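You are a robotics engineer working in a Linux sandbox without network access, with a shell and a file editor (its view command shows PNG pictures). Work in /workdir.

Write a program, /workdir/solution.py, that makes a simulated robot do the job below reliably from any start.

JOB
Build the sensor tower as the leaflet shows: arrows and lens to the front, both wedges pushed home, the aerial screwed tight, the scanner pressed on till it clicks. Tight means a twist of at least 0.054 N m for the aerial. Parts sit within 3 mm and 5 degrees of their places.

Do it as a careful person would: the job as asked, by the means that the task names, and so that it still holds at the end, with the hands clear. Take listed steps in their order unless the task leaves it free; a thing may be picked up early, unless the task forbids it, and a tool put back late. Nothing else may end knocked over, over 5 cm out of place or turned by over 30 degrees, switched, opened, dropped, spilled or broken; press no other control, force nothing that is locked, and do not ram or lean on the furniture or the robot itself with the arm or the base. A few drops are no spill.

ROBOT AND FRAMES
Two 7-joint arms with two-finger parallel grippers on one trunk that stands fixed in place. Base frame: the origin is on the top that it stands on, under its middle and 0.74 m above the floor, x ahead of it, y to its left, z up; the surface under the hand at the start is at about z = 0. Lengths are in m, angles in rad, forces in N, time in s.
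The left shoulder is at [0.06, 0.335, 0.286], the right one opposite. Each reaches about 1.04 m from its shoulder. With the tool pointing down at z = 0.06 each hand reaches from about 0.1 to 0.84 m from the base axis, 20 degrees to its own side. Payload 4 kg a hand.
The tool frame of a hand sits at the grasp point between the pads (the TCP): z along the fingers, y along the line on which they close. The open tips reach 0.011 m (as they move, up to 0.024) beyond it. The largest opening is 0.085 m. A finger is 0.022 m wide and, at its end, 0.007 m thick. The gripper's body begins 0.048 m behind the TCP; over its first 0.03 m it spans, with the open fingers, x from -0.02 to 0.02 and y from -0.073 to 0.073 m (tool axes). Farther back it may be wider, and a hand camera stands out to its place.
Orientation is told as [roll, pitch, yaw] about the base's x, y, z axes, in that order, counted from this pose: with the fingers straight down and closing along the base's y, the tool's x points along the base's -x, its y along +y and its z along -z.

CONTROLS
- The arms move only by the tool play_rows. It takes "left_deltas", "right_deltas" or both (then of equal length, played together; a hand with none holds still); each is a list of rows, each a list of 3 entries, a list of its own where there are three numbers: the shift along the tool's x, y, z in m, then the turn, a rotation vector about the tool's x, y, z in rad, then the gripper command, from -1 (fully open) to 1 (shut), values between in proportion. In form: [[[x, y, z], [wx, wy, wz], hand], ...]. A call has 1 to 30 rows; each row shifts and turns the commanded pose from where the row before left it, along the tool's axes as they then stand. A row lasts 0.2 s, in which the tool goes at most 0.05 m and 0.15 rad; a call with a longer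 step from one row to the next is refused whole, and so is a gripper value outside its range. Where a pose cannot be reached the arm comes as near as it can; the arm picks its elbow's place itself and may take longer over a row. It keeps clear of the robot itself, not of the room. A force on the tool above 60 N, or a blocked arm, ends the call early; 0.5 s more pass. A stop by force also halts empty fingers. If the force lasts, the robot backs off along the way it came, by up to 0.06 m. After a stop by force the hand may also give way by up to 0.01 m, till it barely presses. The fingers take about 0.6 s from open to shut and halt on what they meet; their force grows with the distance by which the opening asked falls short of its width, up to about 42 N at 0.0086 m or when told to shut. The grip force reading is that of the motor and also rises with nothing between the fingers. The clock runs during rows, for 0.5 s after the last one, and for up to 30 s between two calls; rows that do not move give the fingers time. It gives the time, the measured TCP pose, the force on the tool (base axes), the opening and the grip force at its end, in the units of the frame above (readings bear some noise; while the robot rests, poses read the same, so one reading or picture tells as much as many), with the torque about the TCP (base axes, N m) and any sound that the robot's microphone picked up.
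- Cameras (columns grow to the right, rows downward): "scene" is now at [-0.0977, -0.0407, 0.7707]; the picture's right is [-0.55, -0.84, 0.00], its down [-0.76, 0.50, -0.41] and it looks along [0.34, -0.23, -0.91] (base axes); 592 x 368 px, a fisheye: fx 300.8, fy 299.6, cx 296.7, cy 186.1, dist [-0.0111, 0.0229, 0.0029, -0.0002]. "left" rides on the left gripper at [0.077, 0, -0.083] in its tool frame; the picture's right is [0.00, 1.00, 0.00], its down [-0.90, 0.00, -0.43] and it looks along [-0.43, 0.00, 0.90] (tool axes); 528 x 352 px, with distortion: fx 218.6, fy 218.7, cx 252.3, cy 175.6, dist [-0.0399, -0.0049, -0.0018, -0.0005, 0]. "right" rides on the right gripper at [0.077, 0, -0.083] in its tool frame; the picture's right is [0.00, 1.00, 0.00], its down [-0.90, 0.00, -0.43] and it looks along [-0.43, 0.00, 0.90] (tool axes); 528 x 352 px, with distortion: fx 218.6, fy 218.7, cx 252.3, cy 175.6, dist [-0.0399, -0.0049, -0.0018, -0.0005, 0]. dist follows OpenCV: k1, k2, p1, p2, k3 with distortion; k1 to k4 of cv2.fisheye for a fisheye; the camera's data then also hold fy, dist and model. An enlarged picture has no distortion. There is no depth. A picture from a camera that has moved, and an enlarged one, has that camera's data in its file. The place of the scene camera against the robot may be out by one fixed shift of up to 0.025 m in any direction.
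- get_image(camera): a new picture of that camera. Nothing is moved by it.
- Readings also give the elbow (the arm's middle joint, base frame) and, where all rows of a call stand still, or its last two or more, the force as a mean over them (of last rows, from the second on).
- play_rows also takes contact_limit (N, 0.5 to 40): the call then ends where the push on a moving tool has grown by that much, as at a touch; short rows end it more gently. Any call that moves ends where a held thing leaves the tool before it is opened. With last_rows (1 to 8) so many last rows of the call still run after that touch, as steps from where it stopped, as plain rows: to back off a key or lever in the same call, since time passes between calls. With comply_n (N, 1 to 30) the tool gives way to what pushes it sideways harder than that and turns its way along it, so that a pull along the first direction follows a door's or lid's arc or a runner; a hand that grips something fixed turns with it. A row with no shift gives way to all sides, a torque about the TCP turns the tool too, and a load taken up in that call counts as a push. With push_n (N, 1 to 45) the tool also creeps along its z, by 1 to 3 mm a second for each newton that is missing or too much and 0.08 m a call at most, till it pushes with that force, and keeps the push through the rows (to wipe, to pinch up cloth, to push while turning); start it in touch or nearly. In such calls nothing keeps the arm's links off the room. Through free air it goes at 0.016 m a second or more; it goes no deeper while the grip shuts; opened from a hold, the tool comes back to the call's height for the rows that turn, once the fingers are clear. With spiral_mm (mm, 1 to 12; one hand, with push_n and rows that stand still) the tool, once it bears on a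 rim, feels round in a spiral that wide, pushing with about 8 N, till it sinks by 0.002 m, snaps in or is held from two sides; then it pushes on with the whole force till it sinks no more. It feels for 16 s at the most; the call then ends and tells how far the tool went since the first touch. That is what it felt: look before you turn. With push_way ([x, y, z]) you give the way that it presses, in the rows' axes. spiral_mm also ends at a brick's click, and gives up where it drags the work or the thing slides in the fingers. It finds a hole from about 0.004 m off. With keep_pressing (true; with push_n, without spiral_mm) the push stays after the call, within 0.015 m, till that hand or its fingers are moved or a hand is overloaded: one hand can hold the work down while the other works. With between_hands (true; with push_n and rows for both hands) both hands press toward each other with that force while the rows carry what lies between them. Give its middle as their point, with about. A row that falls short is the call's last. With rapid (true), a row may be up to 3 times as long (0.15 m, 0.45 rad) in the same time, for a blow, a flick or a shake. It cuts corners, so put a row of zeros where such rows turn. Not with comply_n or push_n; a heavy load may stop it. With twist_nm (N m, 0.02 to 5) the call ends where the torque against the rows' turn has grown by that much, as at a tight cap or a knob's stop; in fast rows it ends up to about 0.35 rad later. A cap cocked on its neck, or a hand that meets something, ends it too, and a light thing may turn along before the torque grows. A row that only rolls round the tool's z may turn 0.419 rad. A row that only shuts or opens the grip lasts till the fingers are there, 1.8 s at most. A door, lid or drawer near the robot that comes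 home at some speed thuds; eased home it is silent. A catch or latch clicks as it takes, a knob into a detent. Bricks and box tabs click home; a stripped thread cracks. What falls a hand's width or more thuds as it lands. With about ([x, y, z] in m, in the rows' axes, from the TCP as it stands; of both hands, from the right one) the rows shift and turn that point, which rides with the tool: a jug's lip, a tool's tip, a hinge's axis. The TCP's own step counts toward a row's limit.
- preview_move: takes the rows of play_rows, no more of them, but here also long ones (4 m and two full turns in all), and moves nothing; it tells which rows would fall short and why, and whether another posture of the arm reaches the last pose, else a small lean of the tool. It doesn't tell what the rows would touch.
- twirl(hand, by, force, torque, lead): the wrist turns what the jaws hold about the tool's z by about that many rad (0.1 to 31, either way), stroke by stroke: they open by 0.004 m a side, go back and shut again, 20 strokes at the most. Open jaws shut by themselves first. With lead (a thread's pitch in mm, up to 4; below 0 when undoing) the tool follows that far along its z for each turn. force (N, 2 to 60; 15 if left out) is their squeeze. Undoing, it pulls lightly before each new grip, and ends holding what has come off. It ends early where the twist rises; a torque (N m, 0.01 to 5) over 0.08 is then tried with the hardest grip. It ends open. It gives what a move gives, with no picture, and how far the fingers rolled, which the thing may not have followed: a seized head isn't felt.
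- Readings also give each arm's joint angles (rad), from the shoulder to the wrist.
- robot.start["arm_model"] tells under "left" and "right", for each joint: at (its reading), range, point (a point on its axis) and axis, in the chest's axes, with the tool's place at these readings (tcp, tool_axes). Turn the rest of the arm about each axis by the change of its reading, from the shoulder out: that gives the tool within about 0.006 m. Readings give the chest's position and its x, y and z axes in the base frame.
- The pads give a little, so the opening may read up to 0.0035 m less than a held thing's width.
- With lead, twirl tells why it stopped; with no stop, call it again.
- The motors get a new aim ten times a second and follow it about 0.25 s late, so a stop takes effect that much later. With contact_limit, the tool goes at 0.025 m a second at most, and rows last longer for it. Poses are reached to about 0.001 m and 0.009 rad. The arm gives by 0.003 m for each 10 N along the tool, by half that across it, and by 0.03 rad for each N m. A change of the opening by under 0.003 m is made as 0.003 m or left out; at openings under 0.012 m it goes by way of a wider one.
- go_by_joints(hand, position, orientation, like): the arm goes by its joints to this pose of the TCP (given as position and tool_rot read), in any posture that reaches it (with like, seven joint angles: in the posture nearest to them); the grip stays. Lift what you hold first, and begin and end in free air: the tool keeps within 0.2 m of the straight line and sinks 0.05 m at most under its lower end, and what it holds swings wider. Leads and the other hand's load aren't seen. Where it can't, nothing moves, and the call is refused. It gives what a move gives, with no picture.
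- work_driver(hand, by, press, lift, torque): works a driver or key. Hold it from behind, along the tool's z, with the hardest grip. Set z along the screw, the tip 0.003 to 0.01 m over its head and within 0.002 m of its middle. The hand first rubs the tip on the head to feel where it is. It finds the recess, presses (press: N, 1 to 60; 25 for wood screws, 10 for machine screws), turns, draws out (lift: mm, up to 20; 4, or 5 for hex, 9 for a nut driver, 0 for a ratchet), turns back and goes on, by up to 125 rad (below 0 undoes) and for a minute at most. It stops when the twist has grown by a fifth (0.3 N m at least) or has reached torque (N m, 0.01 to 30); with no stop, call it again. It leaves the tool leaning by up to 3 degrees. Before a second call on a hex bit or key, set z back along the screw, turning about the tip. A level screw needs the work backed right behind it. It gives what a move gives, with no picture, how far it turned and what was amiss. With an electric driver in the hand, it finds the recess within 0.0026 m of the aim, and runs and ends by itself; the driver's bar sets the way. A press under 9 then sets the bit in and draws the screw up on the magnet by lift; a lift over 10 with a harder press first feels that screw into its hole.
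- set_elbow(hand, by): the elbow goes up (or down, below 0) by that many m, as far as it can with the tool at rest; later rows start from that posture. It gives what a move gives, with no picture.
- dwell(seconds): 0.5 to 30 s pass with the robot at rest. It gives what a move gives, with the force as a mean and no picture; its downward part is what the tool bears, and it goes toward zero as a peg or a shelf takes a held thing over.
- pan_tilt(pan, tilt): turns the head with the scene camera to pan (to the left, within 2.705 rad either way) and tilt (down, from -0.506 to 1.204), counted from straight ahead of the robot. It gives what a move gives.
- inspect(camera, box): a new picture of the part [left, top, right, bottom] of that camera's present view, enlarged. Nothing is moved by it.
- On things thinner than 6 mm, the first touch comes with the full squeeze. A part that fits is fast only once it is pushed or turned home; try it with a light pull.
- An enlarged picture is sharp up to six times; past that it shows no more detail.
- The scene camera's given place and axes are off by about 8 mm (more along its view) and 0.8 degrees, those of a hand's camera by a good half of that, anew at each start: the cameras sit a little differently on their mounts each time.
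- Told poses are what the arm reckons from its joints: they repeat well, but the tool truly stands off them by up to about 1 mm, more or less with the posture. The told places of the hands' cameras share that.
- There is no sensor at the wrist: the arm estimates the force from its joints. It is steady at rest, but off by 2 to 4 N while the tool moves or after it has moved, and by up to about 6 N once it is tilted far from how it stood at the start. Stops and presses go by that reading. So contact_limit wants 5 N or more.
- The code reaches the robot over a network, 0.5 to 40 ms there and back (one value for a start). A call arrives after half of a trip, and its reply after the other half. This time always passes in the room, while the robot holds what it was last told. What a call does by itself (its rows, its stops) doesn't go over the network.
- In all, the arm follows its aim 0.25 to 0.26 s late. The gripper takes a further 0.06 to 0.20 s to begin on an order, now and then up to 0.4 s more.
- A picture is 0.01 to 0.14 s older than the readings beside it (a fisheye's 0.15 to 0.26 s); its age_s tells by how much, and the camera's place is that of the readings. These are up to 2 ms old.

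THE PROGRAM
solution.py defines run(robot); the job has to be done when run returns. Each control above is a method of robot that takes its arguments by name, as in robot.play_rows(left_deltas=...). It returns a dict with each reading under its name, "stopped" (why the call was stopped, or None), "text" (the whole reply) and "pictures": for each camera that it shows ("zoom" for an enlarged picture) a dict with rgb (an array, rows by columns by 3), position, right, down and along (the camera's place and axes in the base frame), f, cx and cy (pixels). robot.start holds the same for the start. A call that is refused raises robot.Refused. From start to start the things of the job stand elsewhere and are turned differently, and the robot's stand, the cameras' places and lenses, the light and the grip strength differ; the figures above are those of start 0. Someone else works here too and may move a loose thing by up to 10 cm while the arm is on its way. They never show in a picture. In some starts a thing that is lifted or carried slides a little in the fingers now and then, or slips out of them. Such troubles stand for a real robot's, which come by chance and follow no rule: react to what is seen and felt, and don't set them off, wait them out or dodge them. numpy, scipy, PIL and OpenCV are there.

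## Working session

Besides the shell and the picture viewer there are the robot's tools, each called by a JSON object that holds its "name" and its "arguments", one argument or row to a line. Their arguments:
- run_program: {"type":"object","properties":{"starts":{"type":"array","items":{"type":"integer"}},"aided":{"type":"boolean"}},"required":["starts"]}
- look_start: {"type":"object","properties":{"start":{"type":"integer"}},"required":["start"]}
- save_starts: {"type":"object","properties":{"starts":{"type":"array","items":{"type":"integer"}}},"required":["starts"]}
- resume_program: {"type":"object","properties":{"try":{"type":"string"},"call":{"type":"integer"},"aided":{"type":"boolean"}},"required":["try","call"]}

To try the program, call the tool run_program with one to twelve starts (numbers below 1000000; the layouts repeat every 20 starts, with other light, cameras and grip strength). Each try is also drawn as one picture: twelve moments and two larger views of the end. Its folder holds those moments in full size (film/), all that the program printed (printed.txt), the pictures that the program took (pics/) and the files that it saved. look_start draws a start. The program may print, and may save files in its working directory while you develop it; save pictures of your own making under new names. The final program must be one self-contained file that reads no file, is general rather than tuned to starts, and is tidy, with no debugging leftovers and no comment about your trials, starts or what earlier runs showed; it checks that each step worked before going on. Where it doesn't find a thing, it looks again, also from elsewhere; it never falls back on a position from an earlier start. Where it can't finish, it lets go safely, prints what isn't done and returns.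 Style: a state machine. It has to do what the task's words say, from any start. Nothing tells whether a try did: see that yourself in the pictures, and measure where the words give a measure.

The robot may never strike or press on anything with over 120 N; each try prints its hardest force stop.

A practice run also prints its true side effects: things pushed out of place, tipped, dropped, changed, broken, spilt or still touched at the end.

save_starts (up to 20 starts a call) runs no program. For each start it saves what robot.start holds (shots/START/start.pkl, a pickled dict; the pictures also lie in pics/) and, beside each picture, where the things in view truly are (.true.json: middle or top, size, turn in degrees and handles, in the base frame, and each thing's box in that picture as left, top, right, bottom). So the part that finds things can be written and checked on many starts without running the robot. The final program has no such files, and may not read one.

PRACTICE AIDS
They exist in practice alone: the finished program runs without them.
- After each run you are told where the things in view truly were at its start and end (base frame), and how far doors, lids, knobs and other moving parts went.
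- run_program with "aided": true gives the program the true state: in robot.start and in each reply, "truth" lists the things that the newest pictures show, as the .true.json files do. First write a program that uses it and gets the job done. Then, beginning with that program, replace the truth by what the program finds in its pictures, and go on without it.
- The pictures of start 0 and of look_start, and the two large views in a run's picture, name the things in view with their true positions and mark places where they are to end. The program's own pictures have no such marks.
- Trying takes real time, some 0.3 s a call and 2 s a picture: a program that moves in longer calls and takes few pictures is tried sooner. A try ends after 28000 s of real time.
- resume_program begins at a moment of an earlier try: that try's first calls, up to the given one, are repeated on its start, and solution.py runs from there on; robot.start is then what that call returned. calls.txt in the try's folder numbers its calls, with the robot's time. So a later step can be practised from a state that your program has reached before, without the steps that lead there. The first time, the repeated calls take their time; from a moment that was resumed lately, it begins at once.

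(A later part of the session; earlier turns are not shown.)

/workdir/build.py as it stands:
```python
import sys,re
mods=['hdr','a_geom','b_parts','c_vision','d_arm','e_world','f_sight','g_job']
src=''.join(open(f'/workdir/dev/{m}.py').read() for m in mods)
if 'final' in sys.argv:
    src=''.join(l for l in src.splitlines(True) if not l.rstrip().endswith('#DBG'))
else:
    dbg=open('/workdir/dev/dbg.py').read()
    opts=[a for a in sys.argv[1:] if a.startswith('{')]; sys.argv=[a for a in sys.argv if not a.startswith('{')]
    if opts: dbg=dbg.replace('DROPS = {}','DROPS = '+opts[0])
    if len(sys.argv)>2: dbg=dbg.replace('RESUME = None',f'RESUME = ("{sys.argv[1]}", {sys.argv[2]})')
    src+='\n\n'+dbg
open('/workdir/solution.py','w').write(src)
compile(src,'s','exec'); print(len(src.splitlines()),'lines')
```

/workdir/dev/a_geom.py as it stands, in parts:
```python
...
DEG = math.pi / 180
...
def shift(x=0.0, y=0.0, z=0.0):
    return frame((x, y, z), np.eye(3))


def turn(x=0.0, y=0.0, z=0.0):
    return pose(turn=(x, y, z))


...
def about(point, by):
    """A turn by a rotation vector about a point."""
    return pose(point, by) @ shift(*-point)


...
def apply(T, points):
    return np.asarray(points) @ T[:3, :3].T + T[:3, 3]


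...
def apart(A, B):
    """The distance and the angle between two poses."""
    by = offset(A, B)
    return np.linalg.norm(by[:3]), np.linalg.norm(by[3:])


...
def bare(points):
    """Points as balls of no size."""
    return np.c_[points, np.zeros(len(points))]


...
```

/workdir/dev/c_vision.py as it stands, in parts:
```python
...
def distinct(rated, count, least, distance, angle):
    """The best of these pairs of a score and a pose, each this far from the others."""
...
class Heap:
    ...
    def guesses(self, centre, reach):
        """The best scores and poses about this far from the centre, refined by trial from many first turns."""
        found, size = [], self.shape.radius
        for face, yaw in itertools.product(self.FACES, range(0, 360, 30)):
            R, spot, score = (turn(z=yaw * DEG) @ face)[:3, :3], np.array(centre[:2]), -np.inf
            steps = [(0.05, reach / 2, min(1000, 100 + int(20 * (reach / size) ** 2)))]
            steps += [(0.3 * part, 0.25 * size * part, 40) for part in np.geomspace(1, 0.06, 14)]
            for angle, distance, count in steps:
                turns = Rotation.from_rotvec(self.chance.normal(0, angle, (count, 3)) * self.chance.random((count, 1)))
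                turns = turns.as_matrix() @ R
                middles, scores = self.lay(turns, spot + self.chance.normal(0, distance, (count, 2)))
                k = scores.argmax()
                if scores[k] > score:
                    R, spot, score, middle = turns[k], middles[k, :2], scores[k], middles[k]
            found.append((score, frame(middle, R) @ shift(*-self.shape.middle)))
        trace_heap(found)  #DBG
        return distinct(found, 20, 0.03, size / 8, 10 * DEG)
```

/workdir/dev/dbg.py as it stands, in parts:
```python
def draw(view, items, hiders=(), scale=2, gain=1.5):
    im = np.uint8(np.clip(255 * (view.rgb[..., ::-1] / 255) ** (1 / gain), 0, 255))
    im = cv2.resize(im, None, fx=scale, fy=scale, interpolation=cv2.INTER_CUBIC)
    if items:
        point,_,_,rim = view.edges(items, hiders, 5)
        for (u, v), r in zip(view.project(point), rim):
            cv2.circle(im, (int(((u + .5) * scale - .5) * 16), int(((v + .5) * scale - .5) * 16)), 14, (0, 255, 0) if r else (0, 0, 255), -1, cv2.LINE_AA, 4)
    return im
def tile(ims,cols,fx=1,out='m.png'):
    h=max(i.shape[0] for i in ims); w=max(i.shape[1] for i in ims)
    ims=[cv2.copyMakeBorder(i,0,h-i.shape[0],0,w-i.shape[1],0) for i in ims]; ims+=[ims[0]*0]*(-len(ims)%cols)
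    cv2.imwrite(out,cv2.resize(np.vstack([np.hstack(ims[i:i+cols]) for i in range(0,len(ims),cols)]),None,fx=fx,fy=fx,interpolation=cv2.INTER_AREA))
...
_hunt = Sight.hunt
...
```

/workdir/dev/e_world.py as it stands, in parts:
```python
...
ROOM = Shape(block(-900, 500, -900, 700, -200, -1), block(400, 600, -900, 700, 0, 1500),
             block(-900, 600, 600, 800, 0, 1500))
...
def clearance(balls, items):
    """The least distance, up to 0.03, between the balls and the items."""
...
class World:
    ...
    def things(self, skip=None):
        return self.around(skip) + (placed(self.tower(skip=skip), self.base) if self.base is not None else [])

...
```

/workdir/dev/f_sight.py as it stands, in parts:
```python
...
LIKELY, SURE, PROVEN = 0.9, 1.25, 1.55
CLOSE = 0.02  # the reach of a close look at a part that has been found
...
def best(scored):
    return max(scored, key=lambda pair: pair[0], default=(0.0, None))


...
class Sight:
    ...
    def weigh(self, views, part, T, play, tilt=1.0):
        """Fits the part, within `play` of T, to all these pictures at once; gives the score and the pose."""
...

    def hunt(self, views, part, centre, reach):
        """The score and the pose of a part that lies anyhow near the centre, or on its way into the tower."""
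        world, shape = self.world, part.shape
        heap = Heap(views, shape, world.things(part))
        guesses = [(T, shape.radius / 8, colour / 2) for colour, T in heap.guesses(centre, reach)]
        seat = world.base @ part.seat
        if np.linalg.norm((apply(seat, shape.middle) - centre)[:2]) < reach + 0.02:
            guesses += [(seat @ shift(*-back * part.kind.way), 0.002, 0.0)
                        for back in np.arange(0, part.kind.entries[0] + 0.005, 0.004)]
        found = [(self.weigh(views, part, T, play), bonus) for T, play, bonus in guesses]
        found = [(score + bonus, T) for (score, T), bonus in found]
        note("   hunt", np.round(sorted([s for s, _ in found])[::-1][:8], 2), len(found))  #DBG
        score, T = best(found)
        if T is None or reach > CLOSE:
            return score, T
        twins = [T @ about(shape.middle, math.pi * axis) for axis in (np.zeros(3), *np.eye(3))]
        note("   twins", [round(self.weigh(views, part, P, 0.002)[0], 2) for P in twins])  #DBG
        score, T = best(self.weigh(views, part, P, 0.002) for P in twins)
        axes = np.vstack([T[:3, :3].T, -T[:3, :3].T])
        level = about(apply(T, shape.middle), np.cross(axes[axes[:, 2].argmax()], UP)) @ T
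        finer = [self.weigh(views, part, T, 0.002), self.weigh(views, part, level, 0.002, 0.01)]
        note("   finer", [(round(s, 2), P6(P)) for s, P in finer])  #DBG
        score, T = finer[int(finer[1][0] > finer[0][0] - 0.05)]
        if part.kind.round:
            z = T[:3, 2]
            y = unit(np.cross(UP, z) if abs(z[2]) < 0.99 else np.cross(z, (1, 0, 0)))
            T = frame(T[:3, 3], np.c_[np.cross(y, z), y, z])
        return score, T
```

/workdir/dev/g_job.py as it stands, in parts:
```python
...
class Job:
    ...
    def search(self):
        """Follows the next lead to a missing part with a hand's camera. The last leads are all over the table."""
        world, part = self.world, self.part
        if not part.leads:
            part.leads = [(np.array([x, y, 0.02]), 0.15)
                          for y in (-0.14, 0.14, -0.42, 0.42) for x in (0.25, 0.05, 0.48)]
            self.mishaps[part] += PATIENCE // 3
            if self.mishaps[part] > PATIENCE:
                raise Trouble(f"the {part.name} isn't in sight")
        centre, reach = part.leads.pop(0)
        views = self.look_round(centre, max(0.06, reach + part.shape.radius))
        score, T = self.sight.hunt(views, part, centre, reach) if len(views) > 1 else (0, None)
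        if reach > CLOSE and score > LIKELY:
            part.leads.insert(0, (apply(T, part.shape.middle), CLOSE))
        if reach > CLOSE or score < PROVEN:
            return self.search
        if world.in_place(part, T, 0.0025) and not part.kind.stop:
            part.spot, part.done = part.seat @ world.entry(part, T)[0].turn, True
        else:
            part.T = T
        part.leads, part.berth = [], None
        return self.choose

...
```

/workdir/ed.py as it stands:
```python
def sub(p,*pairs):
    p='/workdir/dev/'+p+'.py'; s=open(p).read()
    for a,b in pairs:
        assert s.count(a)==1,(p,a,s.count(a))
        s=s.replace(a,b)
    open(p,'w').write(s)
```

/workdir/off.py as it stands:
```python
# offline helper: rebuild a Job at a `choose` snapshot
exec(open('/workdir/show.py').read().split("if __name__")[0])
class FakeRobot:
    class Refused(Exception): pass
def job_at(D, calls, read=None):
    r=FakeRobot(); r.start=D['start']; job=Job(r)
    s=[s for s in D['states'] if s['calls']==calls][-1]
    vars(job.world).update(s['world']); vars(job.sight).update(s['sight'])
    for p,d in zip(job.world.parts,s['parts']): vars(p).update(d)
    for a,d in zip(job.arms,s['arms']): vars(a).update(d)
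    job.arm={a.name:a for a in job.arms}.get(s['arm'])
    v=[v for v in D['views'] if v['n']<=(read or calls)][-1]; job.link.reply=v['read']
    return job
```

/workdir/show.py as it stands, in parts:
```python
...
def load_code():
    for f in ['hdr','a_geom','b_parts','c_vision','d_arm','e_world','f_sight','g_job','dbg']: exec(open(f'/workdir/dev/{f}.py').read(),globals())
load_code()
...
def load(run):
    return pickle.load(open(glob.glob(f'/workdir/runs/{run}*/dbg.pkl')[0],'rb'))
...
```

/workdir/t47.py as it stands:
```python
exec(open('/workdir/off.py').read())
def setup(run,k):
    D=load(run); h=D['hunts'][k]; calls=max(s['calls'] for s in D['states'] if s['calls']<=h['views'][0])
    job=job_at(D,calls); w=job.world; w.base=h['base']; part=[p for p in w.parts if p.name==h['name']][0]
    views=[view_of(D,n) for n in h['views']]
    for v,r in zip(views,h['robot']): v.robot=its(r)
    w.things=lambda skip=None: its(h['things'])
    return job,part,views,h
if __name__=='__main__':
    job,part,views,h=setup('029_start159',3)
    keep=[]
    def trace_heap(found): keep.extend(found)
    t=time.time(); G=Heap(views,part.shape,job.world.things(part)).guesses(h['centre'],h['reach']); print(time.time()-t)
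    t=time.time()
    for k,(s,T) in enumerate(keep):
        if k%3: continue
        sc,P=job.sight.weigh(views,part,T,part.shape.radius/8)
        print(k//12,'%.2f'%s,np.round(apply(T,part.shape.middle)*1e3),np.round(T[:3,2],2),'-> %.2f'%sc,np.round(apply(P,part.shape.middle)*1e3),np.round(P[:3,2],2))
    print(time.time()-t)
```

```bash
cd /workdir; cat > t48.py <<'E'
exec(open('t47.py').read().split("if __name__=='__main__':\n    job")[0])
job,part,views,h=setup('029_start159',3)
S=job.sight; shape=part.shape; rng=np.random.default_rng(0)
T=shift(.156,.075,.028)@turn(x=math.pi)@shift(*-shape.middle); score=0
for k in range(30):
    P=about(apply(T,shape.middle),rng.normal(0,0.15,3))@T; P=shift(*rng.normal(0,0.002,3))@P
    s,P=S.weigh(views,part,P,shape.radius/8)
    if s>score: score,T=s,P; print(k,'%.2f'%s,np.round(apply(P,part.shape.middle)*1e3),np.round(P[:3,2],2))
print(clearance(bare(apply(T, shape.wire)), [(ROOM, job.world.table), *job.world.things(part)]))
tile([draw(v,[(shape,T)],job.world.things(part)) for v in views],3,0.45)
E
python t48.py
```

```text
0 1.42 [160.  76.  30.] [ 0.34 -0.02 -0.94]
1 1.69 [161.  76.  32.] [ 0.44  0.   -0.9 ]
3 1.69 [161.  76.  32.] [ 0.44  0.   -0.9 ]
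4 1.70 [161.  76.  32.] [ 0.44  0.   -0.9 ]
5 1.70 [161.  76.  32.] [ 0.44  0.   -0.9 ]
7 1.70 [161.  76.  32.] [ 0.44  0.   -0.9 ]
16 1.70 [161.  76.  32.] [ 0.44  0.   -0.9 ]
20 1.70 [161.  76.  32.] [ 0.44  0.   -0.9 ]
21 1.70 [161.  76.  32.] [ 0.44  0.   -0.9 ]
22 1.71 [161.  76.  32.] [ 0.44  0.   -0.9 ]
0.0012482773704418767
```

View /workdir/m.png

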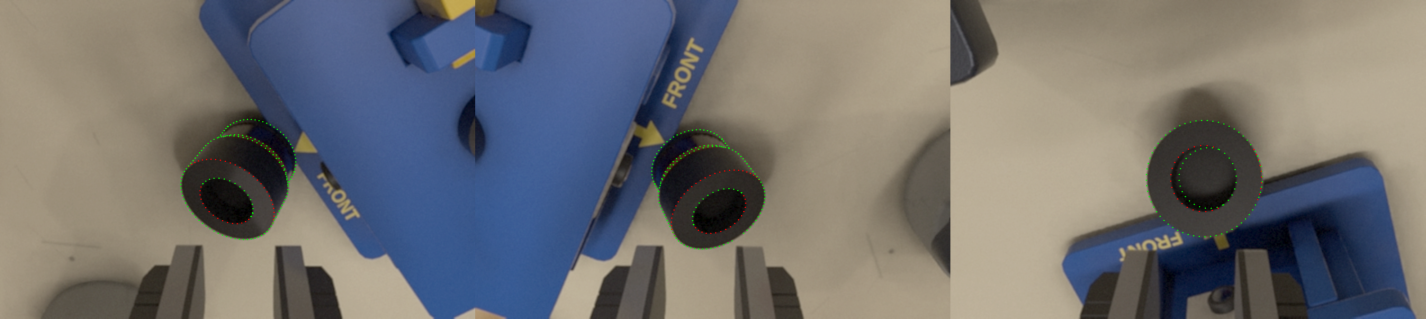

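```bash
cd /workdir; python - <<'E'
exec(open('ed.py').read())
sub('c_vision',("        return distinct(found, 20, 0.03, size / 8, 10 * DEG)","        return distinct(found, len(found), 0.03, size / 8, 10 * DEG)"))
sub('f_sight',('''    def hunt(self, views, part, centre, reach):''','''    def climb(self, views, part, score, T):
        """Betters a pose and its score by fitting the part anew from chance poses close by."""
        shape, chance = part.shape, np.random.default_rng(0)
        for x in chance.normal(0, 1, (8, 6)):
            start = shift(*x[:3] * shape.radius / 20) @ about(apply(T, shape.middle), 0.15 * x[3:]) @ T
            score, T = best([(score, T), self.weigh(views, part, start, shape.radius / 8)])
        return score, T

    def hunt(self, views, part, centre, reach):'''),
('''            return score, T
        twins =''','''            return score, T
        leaders = distinct(found, 3, 0.0, shape.radius / 2, 45 * DEG) or [(score, T)]
        T = best(self.climb(views, part, *self.weigh(views, part, P, 0.002)) for _, P in leaders)[1]
        twins ='''))
E
cat > t49.py <<'E'
exec(open('t47.py').read().split("if __name__=='__main__':\n    job")[0])
def note(*a): pass
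def trace_heap(f): pass
import re
for run in sys.argv[1:]:
    D=load(run); seen=collections.Counter()
    olds=[l for l in open(glob.glob(f'runs/{run}*/notes.txt')[0]) if l.startswith(('   hunt','   finer'))]
    for k,h in enumerate(D['hunts']):
        if h['reach']>0.02 or seen[h['name']]>=3: continue
        seen[h['name']]+=1
        try: job,part,views,h=setup(run,k)
        except Exception as e: print(run,k,'skip',e); continue
        t=time.time(); s,T=_hunt(job.sight,views,part,h['centre'],h['reach'])
        so=job.sight.weigh(views,part,h['T'],0.002)[0] if h['T'] is not None else 0
        m=lambda T: apply(T,part.shape.middle)
        d='' if T is None or h['T'] is None else 'moved %.0f mm, axis %.0f, angle %.0f'%(np.linalg.norm(m(T)-m(h['T']))*1e3, math.degrees(math.acos(np.clip(T[:3,2]@h['T'][:3,2],-1,1))), apart(T,h['T'])[1]/DEG)
        if abs(s-so)>0.06 or (d and (np.linalg.norm(m(T)-m(h['T']))>0.002 or T[:3,2]@h['T'][:3,2]<0.99)) or s<1.6: print(run,k,h['name'],'old %.2f new %.2f'%(so,s),d,'%.0fs'%(time.time()-t),flush=True)
        else: print('.',end='',flush=True)
E
R=$(ls runs | grep -E "^02[6-9]_"); A=$(echo "$R" | awk 'NR%2'); B=$(echo "$R" | awk 'NR%2==0'); export OMP_NUM_THREADS=1 OPENBLAS_NUM_THREADS=1; (python t49.py $A > o1.txt 2>&1 & python t49.py $B > o2.txt 2>&1; wait); cat o1.txt o2.txt | cut -c1-140
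```

```text
026_start101 5 front panel old 0.00 new 1.08  7s
026_start101 12 front panel old 1.40 new 1.40 moved 0 mm, axis 0, angle 0 6s
026_start101 14 front panel old 0.00 new 1.12  6s
.026_start101 20 camera old 1.74 new 1.99 moved 0 mm, axis 180, angle 180 13s
.........027_start120 17 aerial old 1.54 new 1.55 moved 0 mm, axis 0, angle 0 7s
..............029_start159 3 scanner old 0.62 new 1.70 moved 3 mm, axis 69, angle 73 17s
029_start159 5 scanner old 0.67 new 1.65 moved 7 mm, axis 41, angle 44 17s
...................027_start125 3 camera old 0.00 new 0.00  3s
...........
```

```bash
cd /workdir; python - <<'E'
exec(open('ed.py').read())
sub('g_job',("        if reach > CLOSE or score < PROVEN:","        if reach > CLOSE or score < PROVEN - 0.02 * self.mishaps[part]:"))
E
python build.py 029_start159 351; sed -n 349,353p runs/029_start159/calls.txt | cut -c1-120
```

```text
2347 lines
349 759.4 s inspect
350 759.4 s inspect
351 759.4 s inspect
352 766.8 s go_by_joints
353 766.8 s inspect
```

{"name": "resume_program", "arguments": {
  "try": "029_start159",
  "call": 351
}}

```text
start 159: the program ran to its end; ended at 1078 s after 99 calls; force stops 0; side effects: none; picture: runs/030_start159/film.png
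truly, at the start (base frame, m): tower base middle [0.273, 0.075, 0.011], turned -86.0 degrees; gyro module middle [0.216, -0.133, 0.011], turned 93.0 degrees; tabbed side wall middle [0.323, 0.316, 0.07], turned -108.0 degrees; tabbed side wall middle [0.371, 0.301, 0.07], turned -108.0 degrees; notched front panel middle [0.228, 0.347, 0.047], turned -108.0 degrees; windowed rear panel middle [0.276, 0.331, 0.047], turned -108.0 degrees; camera middle [0.111, -0.023, 0.015], turned -112.0 degrees; roof plate middle [0.34, -0.127, 0.012], turned -87.0 degrees; wedge middle [0.23, -0.276, 0.013], turned -116.0 degrees; wedge middle [0.212, -0.345, 0.013], turned -97.0 degrees; laser scanner middle [0.047, 0.136, 0.024], turned -137.0 degrees; aerial middle [0.319, 0.221, 0.055], turned -108.0 degrees; leaflet middle [0.534, 0.045, 0.133], turned -90.0 degrees; panel holder middle [0.295, 0.309, 0.017], turned -108.0 degrees
truly, at the end (base frame, m): tower base middle [0.273, 0.076, 0.011], turned -86.0 degrees; gyro module middle [0.273, 0.076, 0.028], turned -86.0 degrees; tabbed side wall middle [0.276, 0.031, 0.063], turned -176.0 degrees; tabbed side wall middle [0.269, 0.121, 0.063], turned -176.0 degrees; notched front panel middle [0.228, 0.073, 0.052], turned -85.0 degrees; windowed rear panel middle [0.317, 0.08, 0.052], turned -85.0 degrees; camera middle [0.222, 0.072, 0.071], turned -86.0 degrees; roof plate middle [0.273, 0.076, 0.099], turned -85.0 degrees; wedge middle [0.268, 0.123, 0.112], turned 95.0 degrees; wedge middle [0.277, 0.028, 0.112], turned -84.0 degrees; laser scanner middle [0.273, 0.076, 0.123], turned 58.0 degrees; aerial middle [0.323, 0.024, 0.145], turned -158.0 degrees
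carry: the arm was stopped: stopped (right hand): the held thing left the tool; the commanded pose is now the measured one
The tower is built.
calls 450 cpu 75
```

```bash
cd /workdir; for r in 157 156 161 160; do echo "--- $r"; grep -E "^==|^!!|finer" runs/029_start$r/notes.txt | grep -v -E "== (choose|grasp|lift|carry|lower|release|verify|recover|survey|calibrate|begin|sink|slide_in|pinch|screw_on|press_on|inspect|park|report)" | sed -E 's/ call [0-9]+//; s/array//g' | cut -c1-110 | tr '\n' ';' ; echo; done
```

```text
--- 157
== approach gyro module t=79.0;== approach left wall t=127.4;== approach right wall t=168.6;== approach rear panel t=204.1;== approach front panel t=240.2;== approach camera t=289.4;== approach roof t=326.6;== approach left wedge t=358.1;== approach right wedge t=415.0;!! the arm was stopped: stopped (right hand): the held thing left the tool; the commanded pose is now the meas;== search right wedge t=449.1;== search right wedge t=470.9;   finer [((1.9), ([327.9, -76.3,  19.8, 179.2, -76.8,  95.8])), ((1.32), ([327.5, -74.8,  16.9, 179. , -89.9,;== shove right wedge t=500.2;== search right wedge t=568.3;== search right wedge t=590.5;   finer [((1.89), ([178. , -50.8,  20. , 179.7, -77. ,  44.5])), ((1.46), ([179.8, -49.6,  16.7, 178. , -89.9;== approach right wedge t=620.2;== set_down right wedge t=669.5;== approach right wedge t=679.3;== set_down right wedge t=720.1;== approach right wedge t=731.0;== approach aerial t=792.9;== approach scanner t=945.4;
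--- 156
== approach gyro module t=79.9;== approach left wall t=119.9;== approach right wall t=160.9;== approach rear panel t=197.4;== approach front panel t=244.9;== set_down front panel t=292.5;== approach front panel t=301.8;== approach camera t=341.7;== approach roof t=387.3;== approach left wedge t=418.9;== approach right wedge t=474.4;== approach right wedge t=479.9;== set_down right wedge t=508.6;== approach right wedge t=518.8;== approach aerial t=570.6;== approach scanner t=725.7;
--- 161
== approach gyro module t=79.0;== approach left wall t=125.8;== approach right wall t=165.9;== approach rear panel t=201.7;== approach front panel t=246.1;== set_down front panel t=302.4;== approach front panel t=312.0;== approach camera t=364.6;== approach roof t=413.2;== approach left wedge t=446.3;== approach right wedge t=505.6;== approach aerial t=564.0;== approach scanner t=729.1;
--- 160
== approach gyro module t=79.1;== approach left wall t=123.9;== approach right wall t=156.3;== approach rear panel t=201.0;== approach front panel t=239.0;== approach camera t=277.4;== approach roof t=314.1;== approach left wedge t=358.6;== approach right wedge t=421.5;== approach aerial t=488.8;== approach scanner t=654.8;!! the arm was stopped: stopped (right hand): the held thing left the tool; the commanded pose is now the meas;== search scanner t=680.5;== search scanner t=701.0;   finer [((1.77), ([219.3, 222.3,   0.2,   0.1,   0.3, -12.9])), ((1.76), ([219.4, 222.2,   0.2,   0. ,   0. ;== approach scanner t=730.9;!! the hand was stopped: stopped in row 6 (right hand): the held thing left the tool; the commanded pose is no;== search scanner t=766.7;== search scanner t=784.6;   finer [((1.74), ([219.3, 221.7,   0.4,   0.5,  -0.6, 121.2])), ((1.75), ([219.6, 221.5,   0.3,   0. ,  -0. ;==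 approach scanner t=811.7;
```

```bash
cd /workdir; cp -r dev bak/dev_1530; python build.py "{'p':0.22,'seed':7}"
```

```text
2347 lines
```

{"name": "run_program", "arguments": {
  "starts": [163,164,165,166,167,168,169,170],
  "aided": true
}}

```text
start 163: the program ran to its end; ended at 2081 s after 855 calls; force stops 0; side effects: none; picture: runs/031_start163/film.png
truly, at the start (base frame, m): tower base middle [0.276, 0.034, 0.011], turned -94.0 degrees; gyro module middle [0.081, 0.046, 0.011], turned 120.0 degrees; tabbed side wall middle [0.38, 0.325, 0.07], turned -87.0 degrees; tabbed side wall middle [0.429, 0.327, 0.07], turned -87.0 degrees; notched front panel middle [0.28, 0.32, 0.047], turned -87.0 degrees; windowed rear panel middle [0.33, 0.322, 0.047], turned -87.0 degrees; camera middle [0.079, -0.098, 0.015], turned 135.0 degrees; roof plate middle [0.371, -0.173, 0.012], turned -99.0 degrees; wedge middle [0.322, -0.317, 0.013], turned -118.0 degrees; wedge middle [0.261, -0.246, 0.013], turned -95.0 degrees; laser scanner middle [0.191, 0.2, 0.024], turned -101.0 degrees; aerial middle [0.409, 0.234, 0.055], turned -87.0 degrees; leaflet middle [0.572, -0.027, 0.133], turned -92.0 degrees; panel holder middle [0.355, 0.309, 0.017], turned -87.0 degrees
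truly, at the end (base frame, m): tower base middle [0.275, 0.05, 0.011], turned -93.0 degrees; tabbed side wall middle [0.272, 0.005, 0.063], turned 177.0 degrees; tabbed side wall middle [0.277, 0.095, 0.063], turned 177.0 degrees; notched front panel middle [0.23, 0.053, 0.052], turned -93.0 degrees; windowed rear panel middle [0.32, 0.048, 0.052], turned -93.0 degrees; camera middle [0.224, 0.053, 0.071], turned -93.0 degrees; roof plate middle [0.274, 0.05, 0.099], turned -93.0 degrees; wedge middle [0.278, 0.11, 0.112], turned 87.0 degrees; wedge middle [0.272, 0.002, 0.112], turned -94.0 degrees; laser scanner middle [0.274, 0.05, 0.123], turned 12.0 degrees; aerial middle [0.317, -0.008, 0.145], turned -138.0 degrees
carry: INDUCED drop of the scanner in carry
lower: the tower isn't where it was
inspect: the left wedge isn't in its place
pinch: there is no way to push the left wedge home
pinch: there is no way to push the left wedge home
pinch: there is no way to push the left wedge home
pinch: there is no way to push the left wedge home
pinch: there is no way to push the left wedge home
pinch: there is no way to push the left wedge home
pinch: there is no way to push the left wedge home
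pinch: there is no way to push the left wedge home
pinch: there is no way to push the left wedge home
pinch: there is no way to push the left wedge home
pinch: there is no way to push the left wedge home
pinch: there is no way to push the left wedge home
Not done: left wedge
calls 855 cpu 296

start 164: the program ran to its end; ended at 775 s after 353 calls; force stops 0; side effects: none; picture: runs/031_start164/film.png
truly, at the start (base frame, m): tower base middle [0.29, -0.009, 0.011], turned -89.0 degrees; gyro module middle [0.131, -0.133, 0.011], turned -97.0 degrees; tabbed side wall middle [0.382, 0.219, 0.07], turned -93.0 degrees; tabbed side wall middle [0.432, 0.216, 0.07], turned -93.0 degrees; notched front panel middle [0.282, 0.223, 0.047], turned -93.0 degrees; windowed rear panel middle [0.332, 0.221, 0.047], turned -93.0 degrees; camera middle [0.056, -0.113, 0.015], turned 13.0 degrees; roof plate middle [0.356, -0.217, 0.012], turned -80.0 degrees; wedge middle [0.267, -0.348, 0.013], turned -79.0 degrees; wedge middle [0.248, -0.235, 0.013], turned -100.0 degrees; laser scanner middle [0.106, 0.004, 0.024], turned -85.0 degrees; aerial middle [0.403, 0.126, 0.055], turned -93.0 degrees; leaflet middle [0.584, -0.005, 0.133], turned -90.0 degrees; panel holder middle [0.357, 0.205, 0.017], turned -93.0 degrees
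truly, at the end (base frame, m): tower base middle [0.29, -0.009, 0.011], turned -89.0 degrees; tabbed side wall middle [0.29, -0.054, 0.063], turned -179.0 degrees; tabbed side wall middle [0.288, 0.036, 0.063], turned -179.0 degrees; notched front panel middle [0.244, -0.01, 0.052], turned -89.0 degrees; windowed rear panel middle [0.334, -0.008, 0.052], turned -89.0 degrees; camera middle [0.239, -0.01, 0.071], turned -89.0 degrees; roof plate middle [0.289, -0.009, 0.099], turned -89.0 degrees; wedge middle [0.29, -0.057, 0.112], turned -89.0 degrees; wedge middle [0.287, 0.039, 0.112], turned 92.0 degrees; laser scanner middle [0.289, -0.009, 0.123], turned -54.0 degrees; aerial middle [0.336, -0.064, 0.145], turned -87.0 degrees
lift: INDUCED drop of the roof in lift
The tower is built.
calls 353 cpu 70

start 165: the program ran to its end; ended at 854 s after 377 calls; force stops 0; side effects: none; picture: runs/031_start165/film.png
truly, at the start (base frame, m): tower base middle [0.368, 0.085, 0.011], turned -80.0 degrees; gyro module middle [0.178, -0.062, 0.011], turned 19.0 degrees; tabbed side wall middle [0.308, 0.393, 0.07], turned -83.0 degrees; tabbed side wall middle [0.357, 0.399, 0.07], turned -83.0 degrees; notched front panel middle [0.208, 0.38, 0.047], turned -83.0 degrees; windowed rear panel middle [0.258, 0.387, 0.047], turned -83.0 degrees; camera middle [0.169, 0.043, 0.015], turned -140.0 degrees; roof plate middle [0.371, -0.127, 0.012], turned -84.0 degrees; wedge middle [0.238, -0.235, 0.013], turned -88.0 degrees; wedge middle [0.485, -0.197, 0.013], turned -65.0 degrees; laser scanner middle [0.2, 0.211, 0.024], turned -80.0 degrees; aerial middle [0.344, 0.305, 0.055], turned -83.0 degrees; leaflet middle [0.584, 0.095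, 0.133], turned -90.0 degrees; panel holder middle [0.285, 0.375, 0.017], turned -83.0 degrees
truly, at the end (base frame, m): tower base middle [0.368, 0.086, 0.011], turned -80.0 degrees; tabbed side wall middle [0.376, 0.042, 0.063], turned -170.0 degrees; tabbed side wall middle [0.359, 0.13, 0.063], turned -170.0 degrees; notched front panel middle [0.323, 0.078, 0.052], turned -80.0 degrees; windowed rear panel middle [0.412, 0.094, 0.052], turned -80.0 degrees; camera middle [0.318, 0.077, 0.071], turned -79.0 degrees; roof plate middle [0.367, 0.086, 0.099], turned -79.0 degrees; wedge middle [0.376, 0.039, 0.112], turned -79.0 degrees; wedge middle [0.358, 0.134, 0.112], turned 100.0 degrees; laser scanner middle [0.367, 0.086, 0.123], turned -91.0 degrees; aerial middle [0.423, 0.04, 0.145], turned -154.0 degrees
carry: INDUCED drop of the gyro module in carry
lower: INDUCED drop of the right wall in lower
The tower is built.
calls 377 cpu 86

start 166: the program ran to its end; ended at 945 s after 399 calls; force stops 0; side effects: none; picture: runs/031_start166/film.png
truly, at the start (base frame, m): tower base middle [0.316, -0.083, 0.011], turned 178.0 degrees; gyro module middle [0.151, -0.241, 0.011], turned 132.0 degrees; tabbed side wall middle [0.345, 0.246, 0.07], turned -79.0 degrees; tabbed side wall middle [0.394, 0.255, 0.07], turned -79.0 degrees; notched front panel middle [0.247, 0.226, 0.047], turned -79.0 degrees; windowed rear panel middle [0.296, 0.236, 0.047], turned -79.0 degrees; camera middle [0.174, -0.08, 0.015], turned 80.0 degrees; roof plate middle [0.358, -0.274, 0.012], turned -97.0 degrees; wedge middle [0.247, -0.387, 0.013], turned -64.0 degrees; wedge middle [0.418, -0.43, 0.013], turned -93.0 degrees; laser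 scanner middle [0.153, 0.076, 0.024], turned -88.0 degrees; aerial middle [0.388, 0.16, 0.055], turned -79.0 degrees; leaflet middle [0.572, -0.048, 0.133], turned -89.0 degrees; panel holder middle [0.324, 0.226, 0.017], turned -79.0 degrees
truly, at the end (base frame, m): tower base middle [0.316, -0.079, 0.011], turned 179.0 degrees; tabbed side wall middle [0.271, -0.078, 0.063], turned -92.0 degrees; tabbed side wall middle [0.361, -0.08, 0.063], turned -91.0 degrees; notched front panel middle [0.317, -0.034, 0.052], turned 178.0 degrees; windowed rear panel middle [0.315, -0.124, 0.052], turned 179.0 degrees; camera middle [0.317, -0.028, 0.071], turned 178.0 degrees; roof plate middle [0.316, -0.079, 0.099], turned 179.0 degrees; wedge middle [0.364, -0.079, 0.112], turned -1.0 degrees; wedge middle [0.268, -0.078, 0.112], turned 179.0 degrees; laser scanner middle [0.316, -0.079, 0.123], turned -139.0 degrees; aerial middle [0.259, -0.124, 0.145], turned -30.0 degrees
carry: INDUCED drop of the gyro module in carry
lower: INDUCED drop of the left wall in lower
lower: INDUCED drop of the camera in lower
The tower is built.
calls 399 cpu 99

start 167: the program ran to its end; ended at 848 s after 387 calls; force stops 0; side effects: none; picture: runs/031_start167/film.png
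truly, at the start (base frame, m): tower base middle [0.269, -0.074, 0.011], turned -91.0 degrees; gyro module middle [0.418, -0.04, 0.011], turned -93.0 degrees; tabbed side wall middle [0.383, 0.23, 0.07], turned -90.0 degrees; tabbed side wall middle [0.433, 0.23, 0.07], turned -90.0 degrees; notched front panel middle [0.283, 0.231, 0.047], turned -90.0 degrees; windowed rear panel middle [0.333, 0.231, 0.047], turned -90.0 degrees; camera middle [0.101, -0.142, 0.015], turned 173.0 degrees; roof plate middle [0.34, -0.278, 0.012], turned -87.0 degrees; wedge middle [0.299, -0.42, 0.013], turned -105.0 degrees; wedge middle [0.482, -0.351, 0.013], turned -52.0 degrees; laser scanner middle [0.267, 0.071, 0.024], turned -100.0 degrees; aerial middle [0.408, 0.138, 0.055], turned -90.0 degrees; panel holder middle [0.358, 0.215, 0.017], turned -90.0 degrees; leaflet middle [0.584, -0.055, 0.133], turned -90.0 degrees
truly, at the end (base frame, m): tower base middle [0.269, -0.073, 0.011], turned -91.0 degrees; gyro module middle [0.269, -0.072, 0.028], turned -91.0 degrees; tabbed side wall middle [0.269, -0.118, 0.063], turned 179.0 degrees; tabbed side wall middle [0.269, -0.028, 0.063], turned 180.0 degrees; notched front panel middle [0.224, -0.072, 0.052], turned -90.0 degrees; windowed rear panel middle [0.314, -0.073, 0.052], turned -90.0 degrees; camera middle [0.218, -0.072, 0.071], turned -90.0 degrees; roof plate middle [0.269, -0.073, 0.099], turned -90.0 degrees; wedge middle [0.269, -0.121, 0.112], turned -90.0 degrees; wedge middle [0.268, -0.024, 0.112], turned 90.0 degrees; laser scanner middle [0.269, -0.073, 0.123], turned -130.0 degrees; aerial middle [0.315, -0.128, 0.145], turned -87.0 degrees
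lift: INDUCED drop of the right wall in lift
carry: INDUCED drop of the rear panel in carry
The tower is built.
calls 387 cpu 79

start 168: the program ran to its end; ended at 709 s after 326 calls; force stops 0; side effects: none; picture: runs/031_start168/film.png
truly, at the start (base frame, m): tower base middle [0.339, 0.088, 0.011], turned -91.0 degrees; gyro module middle [0.069, -0.085, 0.011], turned -110.0 degrees; tabbed side wall middle [0.381, 0.31, 0.07], turned -89.0 degrees; tabbed side wall middle [0.431, 0.311, 0.07], turned -89.0 degrees; notched front panel middle [0.281, 0.31, 0.047], turned -89.0 degrees; windowed rear panel middle [0.331, 0.31, 0.047], turned -89.0 degrees; camera middle [0.239, -0.09, 0.015], turned -4.0 degrees; roof plate middle [0.391, -0.164, 0.012], turned -86.0 degrees; wedge middle [0.226, -0.289, 0.013], turned -114.0 degrees; wedge middle [0.408, -0.308, 0.013], turned -97.0 degrees; laser scanner middle [0.161, 0.111, 0.024], turned -90.0 degrees; aerial middle [0.406, 0.219, 0.055], turned -89.0 degrees; panel holder middle [0.356, 0.295, 0.017], turned -89.0 degrees; leaflet middle [0.582, 0.037, 0.133], turned -89.0 degrees
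truly, at the end (base frame, m): tower base middle [0.339, 0.088, 0.011], turned -91.0 degrees; tabbed side wall middle [0.338, 0.043, 0.063], turned 179.0 degrees; tabbed side wall middle [0.34, 0.133, 0.063], turned 179.0 degrees; notched front panel middle [0.294, 0.089, 0.052], turned -91.0 degrees; windowed rear panel middle [0.384, 0.087, 0.052], turned -91.0 degrees; camera middle [0.288, 0.089, 0.071], turned -92.0 degrees; roof plate middle [0.338, 0.088, 0.099], turned -91.0 degrees; wedge middle [0.337, 0.04, 0.112], turned -91.0 degrees; wedge middle [0.339, 0.136, 0.112], turned 89.0 degrees; laser scanner middle [0.338, 0.088, 0.123], turned -125.0 degrees; aerial middle [0.383, 0.031, 0.145], turned -149.0 degrees
The tower is built.
calls 326 cpu 48

start 169: the program ran to its end; ended at 1151 s after 507 calls; force stops 0; side effects: none; picture: runs/031_start169/film.png
truly, at the start (base frame, m): tower base middle [0.313, 0.091, 0.011], turned -100.0 degrees; gyro module middle [0.169, 0.14, 0.011], turned -146.0 degrees; tabbed side wall middle [0.372, 0.389, 0.07], turned -79.0 degrees; tabbed side wall middle [0.421, 0.398, 0.07], turned -79.0 degrees; notched front panel middle [0.274, 0.37, 0.047], turned -79.0 degrees; windowed rear panel middle [0.323, 0.379, 0.047], turned -79.0 degrees; camera middle [0.113, -0.116, 0.015], turned -102.0 degrees; roof plate middle [0.366, -0.123, 0.012], turned -94.0 degrees; wedge middle [0.28, -0.278, 0.013], turned -90.0 degrees; wedge middle [0.406, -0.276, 0.013], turned -73.0 degrees; laser scanner middle [0.134, 0.242, 0.024], turned -143.0 degrees; aerial middle [0.414, 0.303, 0.055], turned -79.0 degrees; leaflet middle [0.584, 0.095, 0.133], turned -90.0 degrees; panel holder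 middle [0.35, 0.369, 0.017], turned -79.0 degrees
truly, at the end (base frame, m): tower base middle [0.312, 0.089, 0.011], turned -100.0 degrees; tabbed side wall middle [0.304, 0.045, 0.063], turned 170.0 degrees; tabbed side wall middle [0.32, 0.134, 0.063], turned -10.0 degrees; notched front panel middle [0.268, 0.098, 0.052], turned -100.0 degrees; windowed rear panel middle [0.357, 0.082, 0.052], turned -100.0 degrees; camera middle [0.262, 0.099, 0.071], turned -101.0 degrees; roof plate middle [0.312, 0.09, 0.099], turned -100.0 degrees; wedge middle [0.304, 0.042, 0.112], turned -100.0 degrees; wedge middle [0.32, 0.138, 0.112], turned 80.0 degrees; laser scanner middle [0.312, 0.09, 0.123], turned 177.0 degrees; aerial middle [0.348, 0.027, 0.145], turned -11.0 degrees
carry: INDUCED drop of the left wall in carry
lift: INDUCED drop of the left wedge in lift
slide_in: the right wedge doesn't go in
approach: the aerial isn't where it was
The tower is built.
calls 507 cpu 154

start 170: the program ran to its end; ended at 1232 s after 511 calls; force stops 0; side effects: none; picture: runs/031_start170/film.png
truly, at the start (base frame, m): tower base middle [0.328, 0.079, 0.011], turned 88.0 degrees; gyro module middle [0.186, 0.031, 0.011], turned -74.0 degrees; tabbed side wall middle [0.38, 0.312, 0.07], turned -90.0 degrees; tabbed side wall middle [0.43, 0.312, 0.07], turned -90.0 degrees; notched front panel middle [0.28, 0.311, 0.047], turned -90.0 degrees; windowed rear panel middle [0.33, 0.311, 0.047], turned -90.0 degrees; camera middle [0.122, 0.06, 0.015], turned -141.0 degrees; roof plate middle [0.336, -0.124, 0.012], turned -94.0 degrees; wedge middle [0.249, -0.275, 0.013], turned -108.0 degrees; wedge middle [0.437, -0.167, 0.013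], turned -70.0 degrees; laser scanner middle [0.164, 0.207, 0.024], turned -1.0 degrees; aerial middle [0.406, 0.22, 0.055], turned -90.0 degrees; panel holder middle [0.356, 0.297, 0.017], turned -90.0 degrees; leaflet middle [0.58, 0.094, 0.133], turned -88.0 degrees
truly, at the end (base frame, m): tower base middle [0.327, 0.101, 0.011], turned 83.0 degrees; tabbed side wall middle [0.333, 0.146, 0.063], turned 173.0 degrees; tabbed side wall middle [0.323, 0.056, 0.063], turned 174.0 degrees; notched front panel middle [0.372, 0.096, 0.052], turned -97.0 degrees; windowed rear panel middle [0.283, 0.106, 0.052], turned -97.0 degrees; roof plate middle [0.328, 0.101, 0.099], turned 84.0 degrees; wedge middle [0.323, 0.053, 0.112], turned -96.0 degrees; wedge middle [0.334, 0.148, 0.112], turned 83.0 degrees; laser scanner middle [0.328, 0.101, 0.123], turned -60.0 degrees; aerial middle [0.289, 0.162, 0.145], turned -156.0 degrees
grasp: the gyro module isn't between the fingers
carry: INDUCED drop of the rear panel in carry
lower: the tower isn't where it was
approach: the roof isn't where it was
carry: INDUCED drop of the scanner in carry
The tower is built.
calls 510 cpu 217
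```

```bash
cd /workdir; awk '/INDUCED drop of the scanner/{f=1} f' runs/031_start163/notes.txt | grep -v -E "error \[| view |   heap|guess|still" | cut -c1-175 | awk '/== inspect/{c++} c<1' | head -120
```

```text
!! INDUCED drop of the scanner in carry
      truth tower base [0.272, 0.036, 0.011] -93.0 0 [0.0, 0.022]
      truth laser scanner [0.424, 0.018, 0.027] 2.0 98 [-0.014, 0.067]
== recover scanner call 323 t=742.3
      #324 t=743.3 play_rows right 1  p=[272.8  62.3 287.9] F=[-3.7, 2.0, -3.0] gap=0.008 gf=0.1   
      #325 t=746.8 play_rows right 15 {'contact_limit': 12} p=[264.7  48.3 356.4] F=[-3.2, 0.8, -1.9] gap=0.008 gf=0.1   
== survey scanner call 325 t=746.8
      #326 t=750.2 go_by_joints right   p=[ 467.6 -328.4  694.1] F=[-1.2, 6.3, -2.2] gap=0.008 gf=0.0   
   seek BASE [(0.68), (0.35)] [230.   36.4  -0.    0.    0.  -92.1]
== choose scanner call 333 t=750.2
== search scanner call 333 t=750.2
      #334 t=757.9 go_by_joints left   p=[293.4 136.8 287.6] F=[-0.8, 2.3, -2.2] gap=0.0184 gf=0.1   
   tower 0.75 [-0.19  0.1  -0.35 -0.05  0.02 -0.11]
      #337 t=764.3 go_by_joints left   p=[327.  17. 288.] F=[-0.9, 1.1, -2.1] gap=0.0184 gf=0.1   
      #339 t=771.3 go_by_joints left   p=[203.9  66.8 287.4] F=[-1.4, 1.0, -3.2] gap=0.0184 gf=0.0   
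   hunt [2.05 2.04 2.02 1.35 1.32 1.3  1.26 1.02] 19
   found [425.  19.  26.] 98 truth [([0.424, 0.018, 0.027], 98)]
== search scanner call 340 t=771.3
      #341 t=788.8 go_by_joints left   p=[433.6  55.1 181.2] F=[-0.4, 1.9, -2.5] gap=0.0184 gf=0.1   
   tower 0.83 [ 0.42 -0.39  0.24 -0.05 -0.18  0.19]
      #344 t=795.5 go_by_joints left   p=[451.2  -6.9 182. ] F=[-0.1, 1.3, -0.7] gap=0.0184 gf=0.1   
      #346 t=802.1 go_by_joints left   p=[388.7   8.1 181.5] F=[-0.5, 2.4, -2.1] gap=0.0184 gf=0.0   
   hunt [1.92 1.92 1.92 1.92 1.91 1.91 1.9  1.9 ] 70
   twins [(1.75), (0.72), (0.74), (1.73)]
   finer [((1.74), array([421.3,  41.6,  30.4, 104.9,  58.8,  19.8])), ((1.04), array([420.7,  42.1,  27.8, 104.9,  88.4,  22.9]))]
   found [424.  19.  27.] 98 truth [([0.424, 0.018, 0.027], 98)]
== choose scanner call 347 t=802.1
== approach scanner call 347 t=802.1
      #348 t=826.6 play_rows left 1  p=[388.8   8.2 181.4] F=[-0.2, 2.4, -2.0] gap=0.07 gf=0.0   
      #349 t=831.6 go_by_joints left   p=[424.5  16.4 107.9] F=[-1.2, 1.0, -2.1] gap=0.07 gf=0.1   
   loose 1.61 [-0.14  0.02  0.27 -0.15 -0.14 -0.02] [ 421.3   41.3   30.5 -180.    82.5   97.1]
== grasp scanner call 350 t=831.6
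      #351 t=832.4 play_rows left 1  p=[424.6  16.6 108.1] F=[-0.7, 2.4, -3.2] gap=0.07 gf=0.0   
      #352 t=836.5 play_rows left 18 {'contact_limit': 7} p=[423.2  25.2  38.5] F=[0.3, -0.4, -2.4] gap=0.07 gf=0.1   
   loose 1.59 [ 0.12 -0.01 -0.12 -0.09  0.04 -0.01] [ 421.3   41.4   30.4 -180.    82.4   97.2]
      #354 t=837.3 play_rows left 1  p=[423.2  25.2  38.9] F=[0.4, -0.3, -2.6] gap=0.07 gf=0.0   
      #355 t=839.0 play_rows left 1  p=[423.3  25.1  39. ] F=[0.3, -0.6, -2.0] gap=0.0536 gf=30.7   
== lift scanner call 355 t=839.0
      #356 t=842.3 play_rows left 14 {'contact_limit': 15} p=[423.2  25.   93.7] F=[-0.4, 2.7, -5.1] gap=0.0536 gf=30.8   
== carry scanner call 356 t=842.3
      #357 t=851.0 go_by_joints left   p=[ 336.1 -207.6   92.9] F=[-0.4, 0.6, -3.6] gap=0.0536 gf=30.5   
== set_down scanner call 357 t=851.0
      turned 0.78 [ 0.13  0.24 -0.19 -0.01 -0.03 -0.05]
   held 0.78 [ 0.13  0.24 -0.19 -0.01 -0.03 -0.05]
      #359 t=857.2 play_rows left 21 {'contact_limit': 7} p=[ 336.1 -207.3   38.1] F=[-2.1, 3.0, 2.2] gap=0.0536 gf=30.6   
      #360 t=858.5 play_rows left 1  p=[ 336.1 -207.3   38.1] F=[-1.1, 1.2, -3.0] gap=0.0628 gf=0.0   
      #361 t=862.0 play_rows left 15 {'contact_limit': 12} p=[ 336.  -207.   105.6] F=[-1.1, 2.0, -4.2] gap=0.0628 gf=0.0   
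== choose scanner call 361 t=862.0
== approach scanner call 361 t=862.0
      #362 t=863.7 play_rows left 1  p=[ 335.9 -207.   105.1] F=[-1.2, 2.1, -4.4] gap=0.0656 gf=0.1   
      #363 t=877.5 go_by_joints left   p=[ 380.8 -129.9  146.2] F=[-1.0, 0.6, -5.8] gap=0.0656 gf=0.1   
      #364 t=878.6 go_by_joints left   p=[ 380.5 -129.5   75.8] F=[-2.9, 1.6, -5.6] gap=0.0656 gf=0.2   
   loose 1.17 [-0.03  6.07  5.    1.63 -0.16  0.  ] [ 336.1 -218.8   27.  -178.9  -89.8   60.5]
== grasp scanner call 365 t=878.6
      #366 t=879.4 play_rows left 1  p=[ 385.9 -127.    75.6] F=[-2.0, 2.6, -4.9] gap=0.0656 gf=0.0   
      #367 t=883.5 play_rows left 18 {'contact_limit': 7} p=[ 358.2 -177.    34.7] F=[-1.7, 3.5, -2.7] gap=0.0656 gf=0.0   
   loose 0.91 [ 0.01  0.34  0.55  0.91 -0.1  -0.01] [ 336.7 -218.5   27.  -179.9  -89.7   62.4]
      #369 t=884.7 play_rows left 3  p=[ 359.1 -175.7   35. ] F=[-2.4, 5.5, -6.2] gap=0.0656 gf=0.1   
      #370 t=886.3 play_rows left 1  p=[ 359.1 -175.7   35.1] F=[-2.5, 5.3, -6.1] gap=0.0472 gf=30.8   
== lift scanner call 370 t=886.3
      #371 t=889.6 play_rows left 14 {'contact_limit': 15} p=[ 358.5 -175.9   89.7] F=[-0.3, 0.3, -7.1] gap=0.0472 gf=30.7   
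== carry scanner call 371 t=889.6
      #372 t=892.8 go_by_joints left   p=[ 386.8 -191.9  224.3] F=[-1.2, 4.2, -7.8] gap=0.0472 gf=30.8   
      #373 t=899.7 go_by_joints left   p=[265.2  31.2 261.8] F=[0.3, 1.4, -3.3] gap=0.0472 gf=30.6   
      #374 t=900.9 go_by_joints left   p=[265.   31.2 191.1] F=[0.1, 1.3, -2.3] gap=0.0472 gf=30.8   
== lower scanner call 374 t=900.9
      turned 0.89 [-1.24  0.35 -0.19 -0.11  6.63 -0.01]
   held 0.89 [-1.24  0.35 -0.19 -0.11  6.63 -0.01]
   tower 0.41 [ 2.19 -0.33  1.27  0.32  0.04 -0.05]
   tower 0.38 [ 1.95  1.08  0.58 -0.42  0.1   0.42]
!! the tower isn't where it was
      truth tower base [0.275, 0.05, 0.011] -93.0 0 [0.0, 0.022]
      truth laser scanner [0.272, 0.037, 0.166] 177.0 7 [0.137, 0.194]
== recover scanner call 377 t=900.9
== withdraw scanner call 377 t=900.9
      #378 t=904.5 play_rows left 5 {'contact_limit': 20} p=[264.8  31.1 211.2] F=[-0.8, 2.8, -3.2] gap=0.0472 gf=30.9   
   tower 0.35 [ 2.03 -0.08 -0.02  0.11  0.03  0.08]
   tower 0.4 [ 1.94  2.58 -0.49  0.23  0.13  0.08]
      #380 t=911.1 go_by_joints left   p=[467.6 328.3 693. ] F=[-3.5, 2.6, -2.6] gap=0.0472 gf=30.3   
   seek BASE [(1.18)] [274.   49.1   0.   -0.    0.  -92.7]
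== carry scanner call 387 t=911.1
      #388 t=919.5 go_by_joints left   p=[278.9  58.5 190. ] F=[-1.4, 2.8, -4.3] gap=0.0472 gf=30.5   
== lower scanner call 388 t=919.5
   held 0.87 [-0.03 -0.   -0.02  0.14 -0.07 -0.05]
   tower 0.83 [-1.84  0.54  0.47  0.12  0.03 -0.27]
   mates 0.97 [-0.01 -0.13 -0.04 -0.1  -0.01  0.04]
      #391 t=920.8 play_rows left 1  p=[279.6  60.1 190.6] F=[-2.1, 1.1, -6.1] gap=0.0472 gf=30.6   
      #392 t=922.5 play_rows left 6 {'contact_limit': 7} p=[279.8  60.6 163. ] F=[-1.0, 2.8, -5.0] gap=0.0472 gf=30.5   
   held 0.87 [ 0.05  0.07 -0.02 -0.07 -0.   -0.03]
   tower 0.83 [-0.05  0.13  0.08  0.04  0.    0.01]
   mates 0.98 [ 0.01 -0.08  0.03 -0.13 -0.03 -0.03]
      #395 t=923.9 play_rows left 1  p=[279.7  60.4 162.7] F=[-0.7, 3.0, -4.5] gap=0.0472 gf=30.9   
== sink scanner call 395 t=923.9
      #396 t=927.9 play_rows left 18 {'contact_limit': 8} p=[280.2  60.3 149.1] F=[-1.6, 2.9, -2.4] gap=0.0472 gf=30.2 ['stopped in row 17 (left hand): the force on the tool c
   advanced 2.5 [ 0.04  0.35  2.47  0.15 -0.43  0.21]
== press_on scanner call 396 t=927.9
      #397 t=929.6 play_rows left 6 {'push_n': 15, 'push_way': [0.6847600016374134, -0.0017513855499339424, 0.7287665420463435]} p=[280.7  60.1 147.7] F=[-0.2, 2.9, 14.1] gap=
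   pressed 1.1 [ 0.08  0.77  1.1   0.02 -0.6   0.15]
== release scanner call 397 t=929.6
      #398 t=931.5 play_rows left 1  p=[280.7  60.4 147.6] F=[-0.1, 2.4, -4.2] gap=0.0564 gf=0.1   
      #399 t=935.1 play_rows left 15 {'contact_limit': 12} p=[306.   99.9 192. ] F=[0.1, 3.7, -4.5] gap=0.0568 gf=0.2   
== verify scanner call 399 t=935.1
   tower 0.86 [ 0.17  0.01 -0.16  0.04 -0.02 -0.11]
   sits scanner 1.53 [ 1.82 -0.29 -0.22 -0.7  -0.94  0.02]
== choose scanner call 400 t=935.1
```

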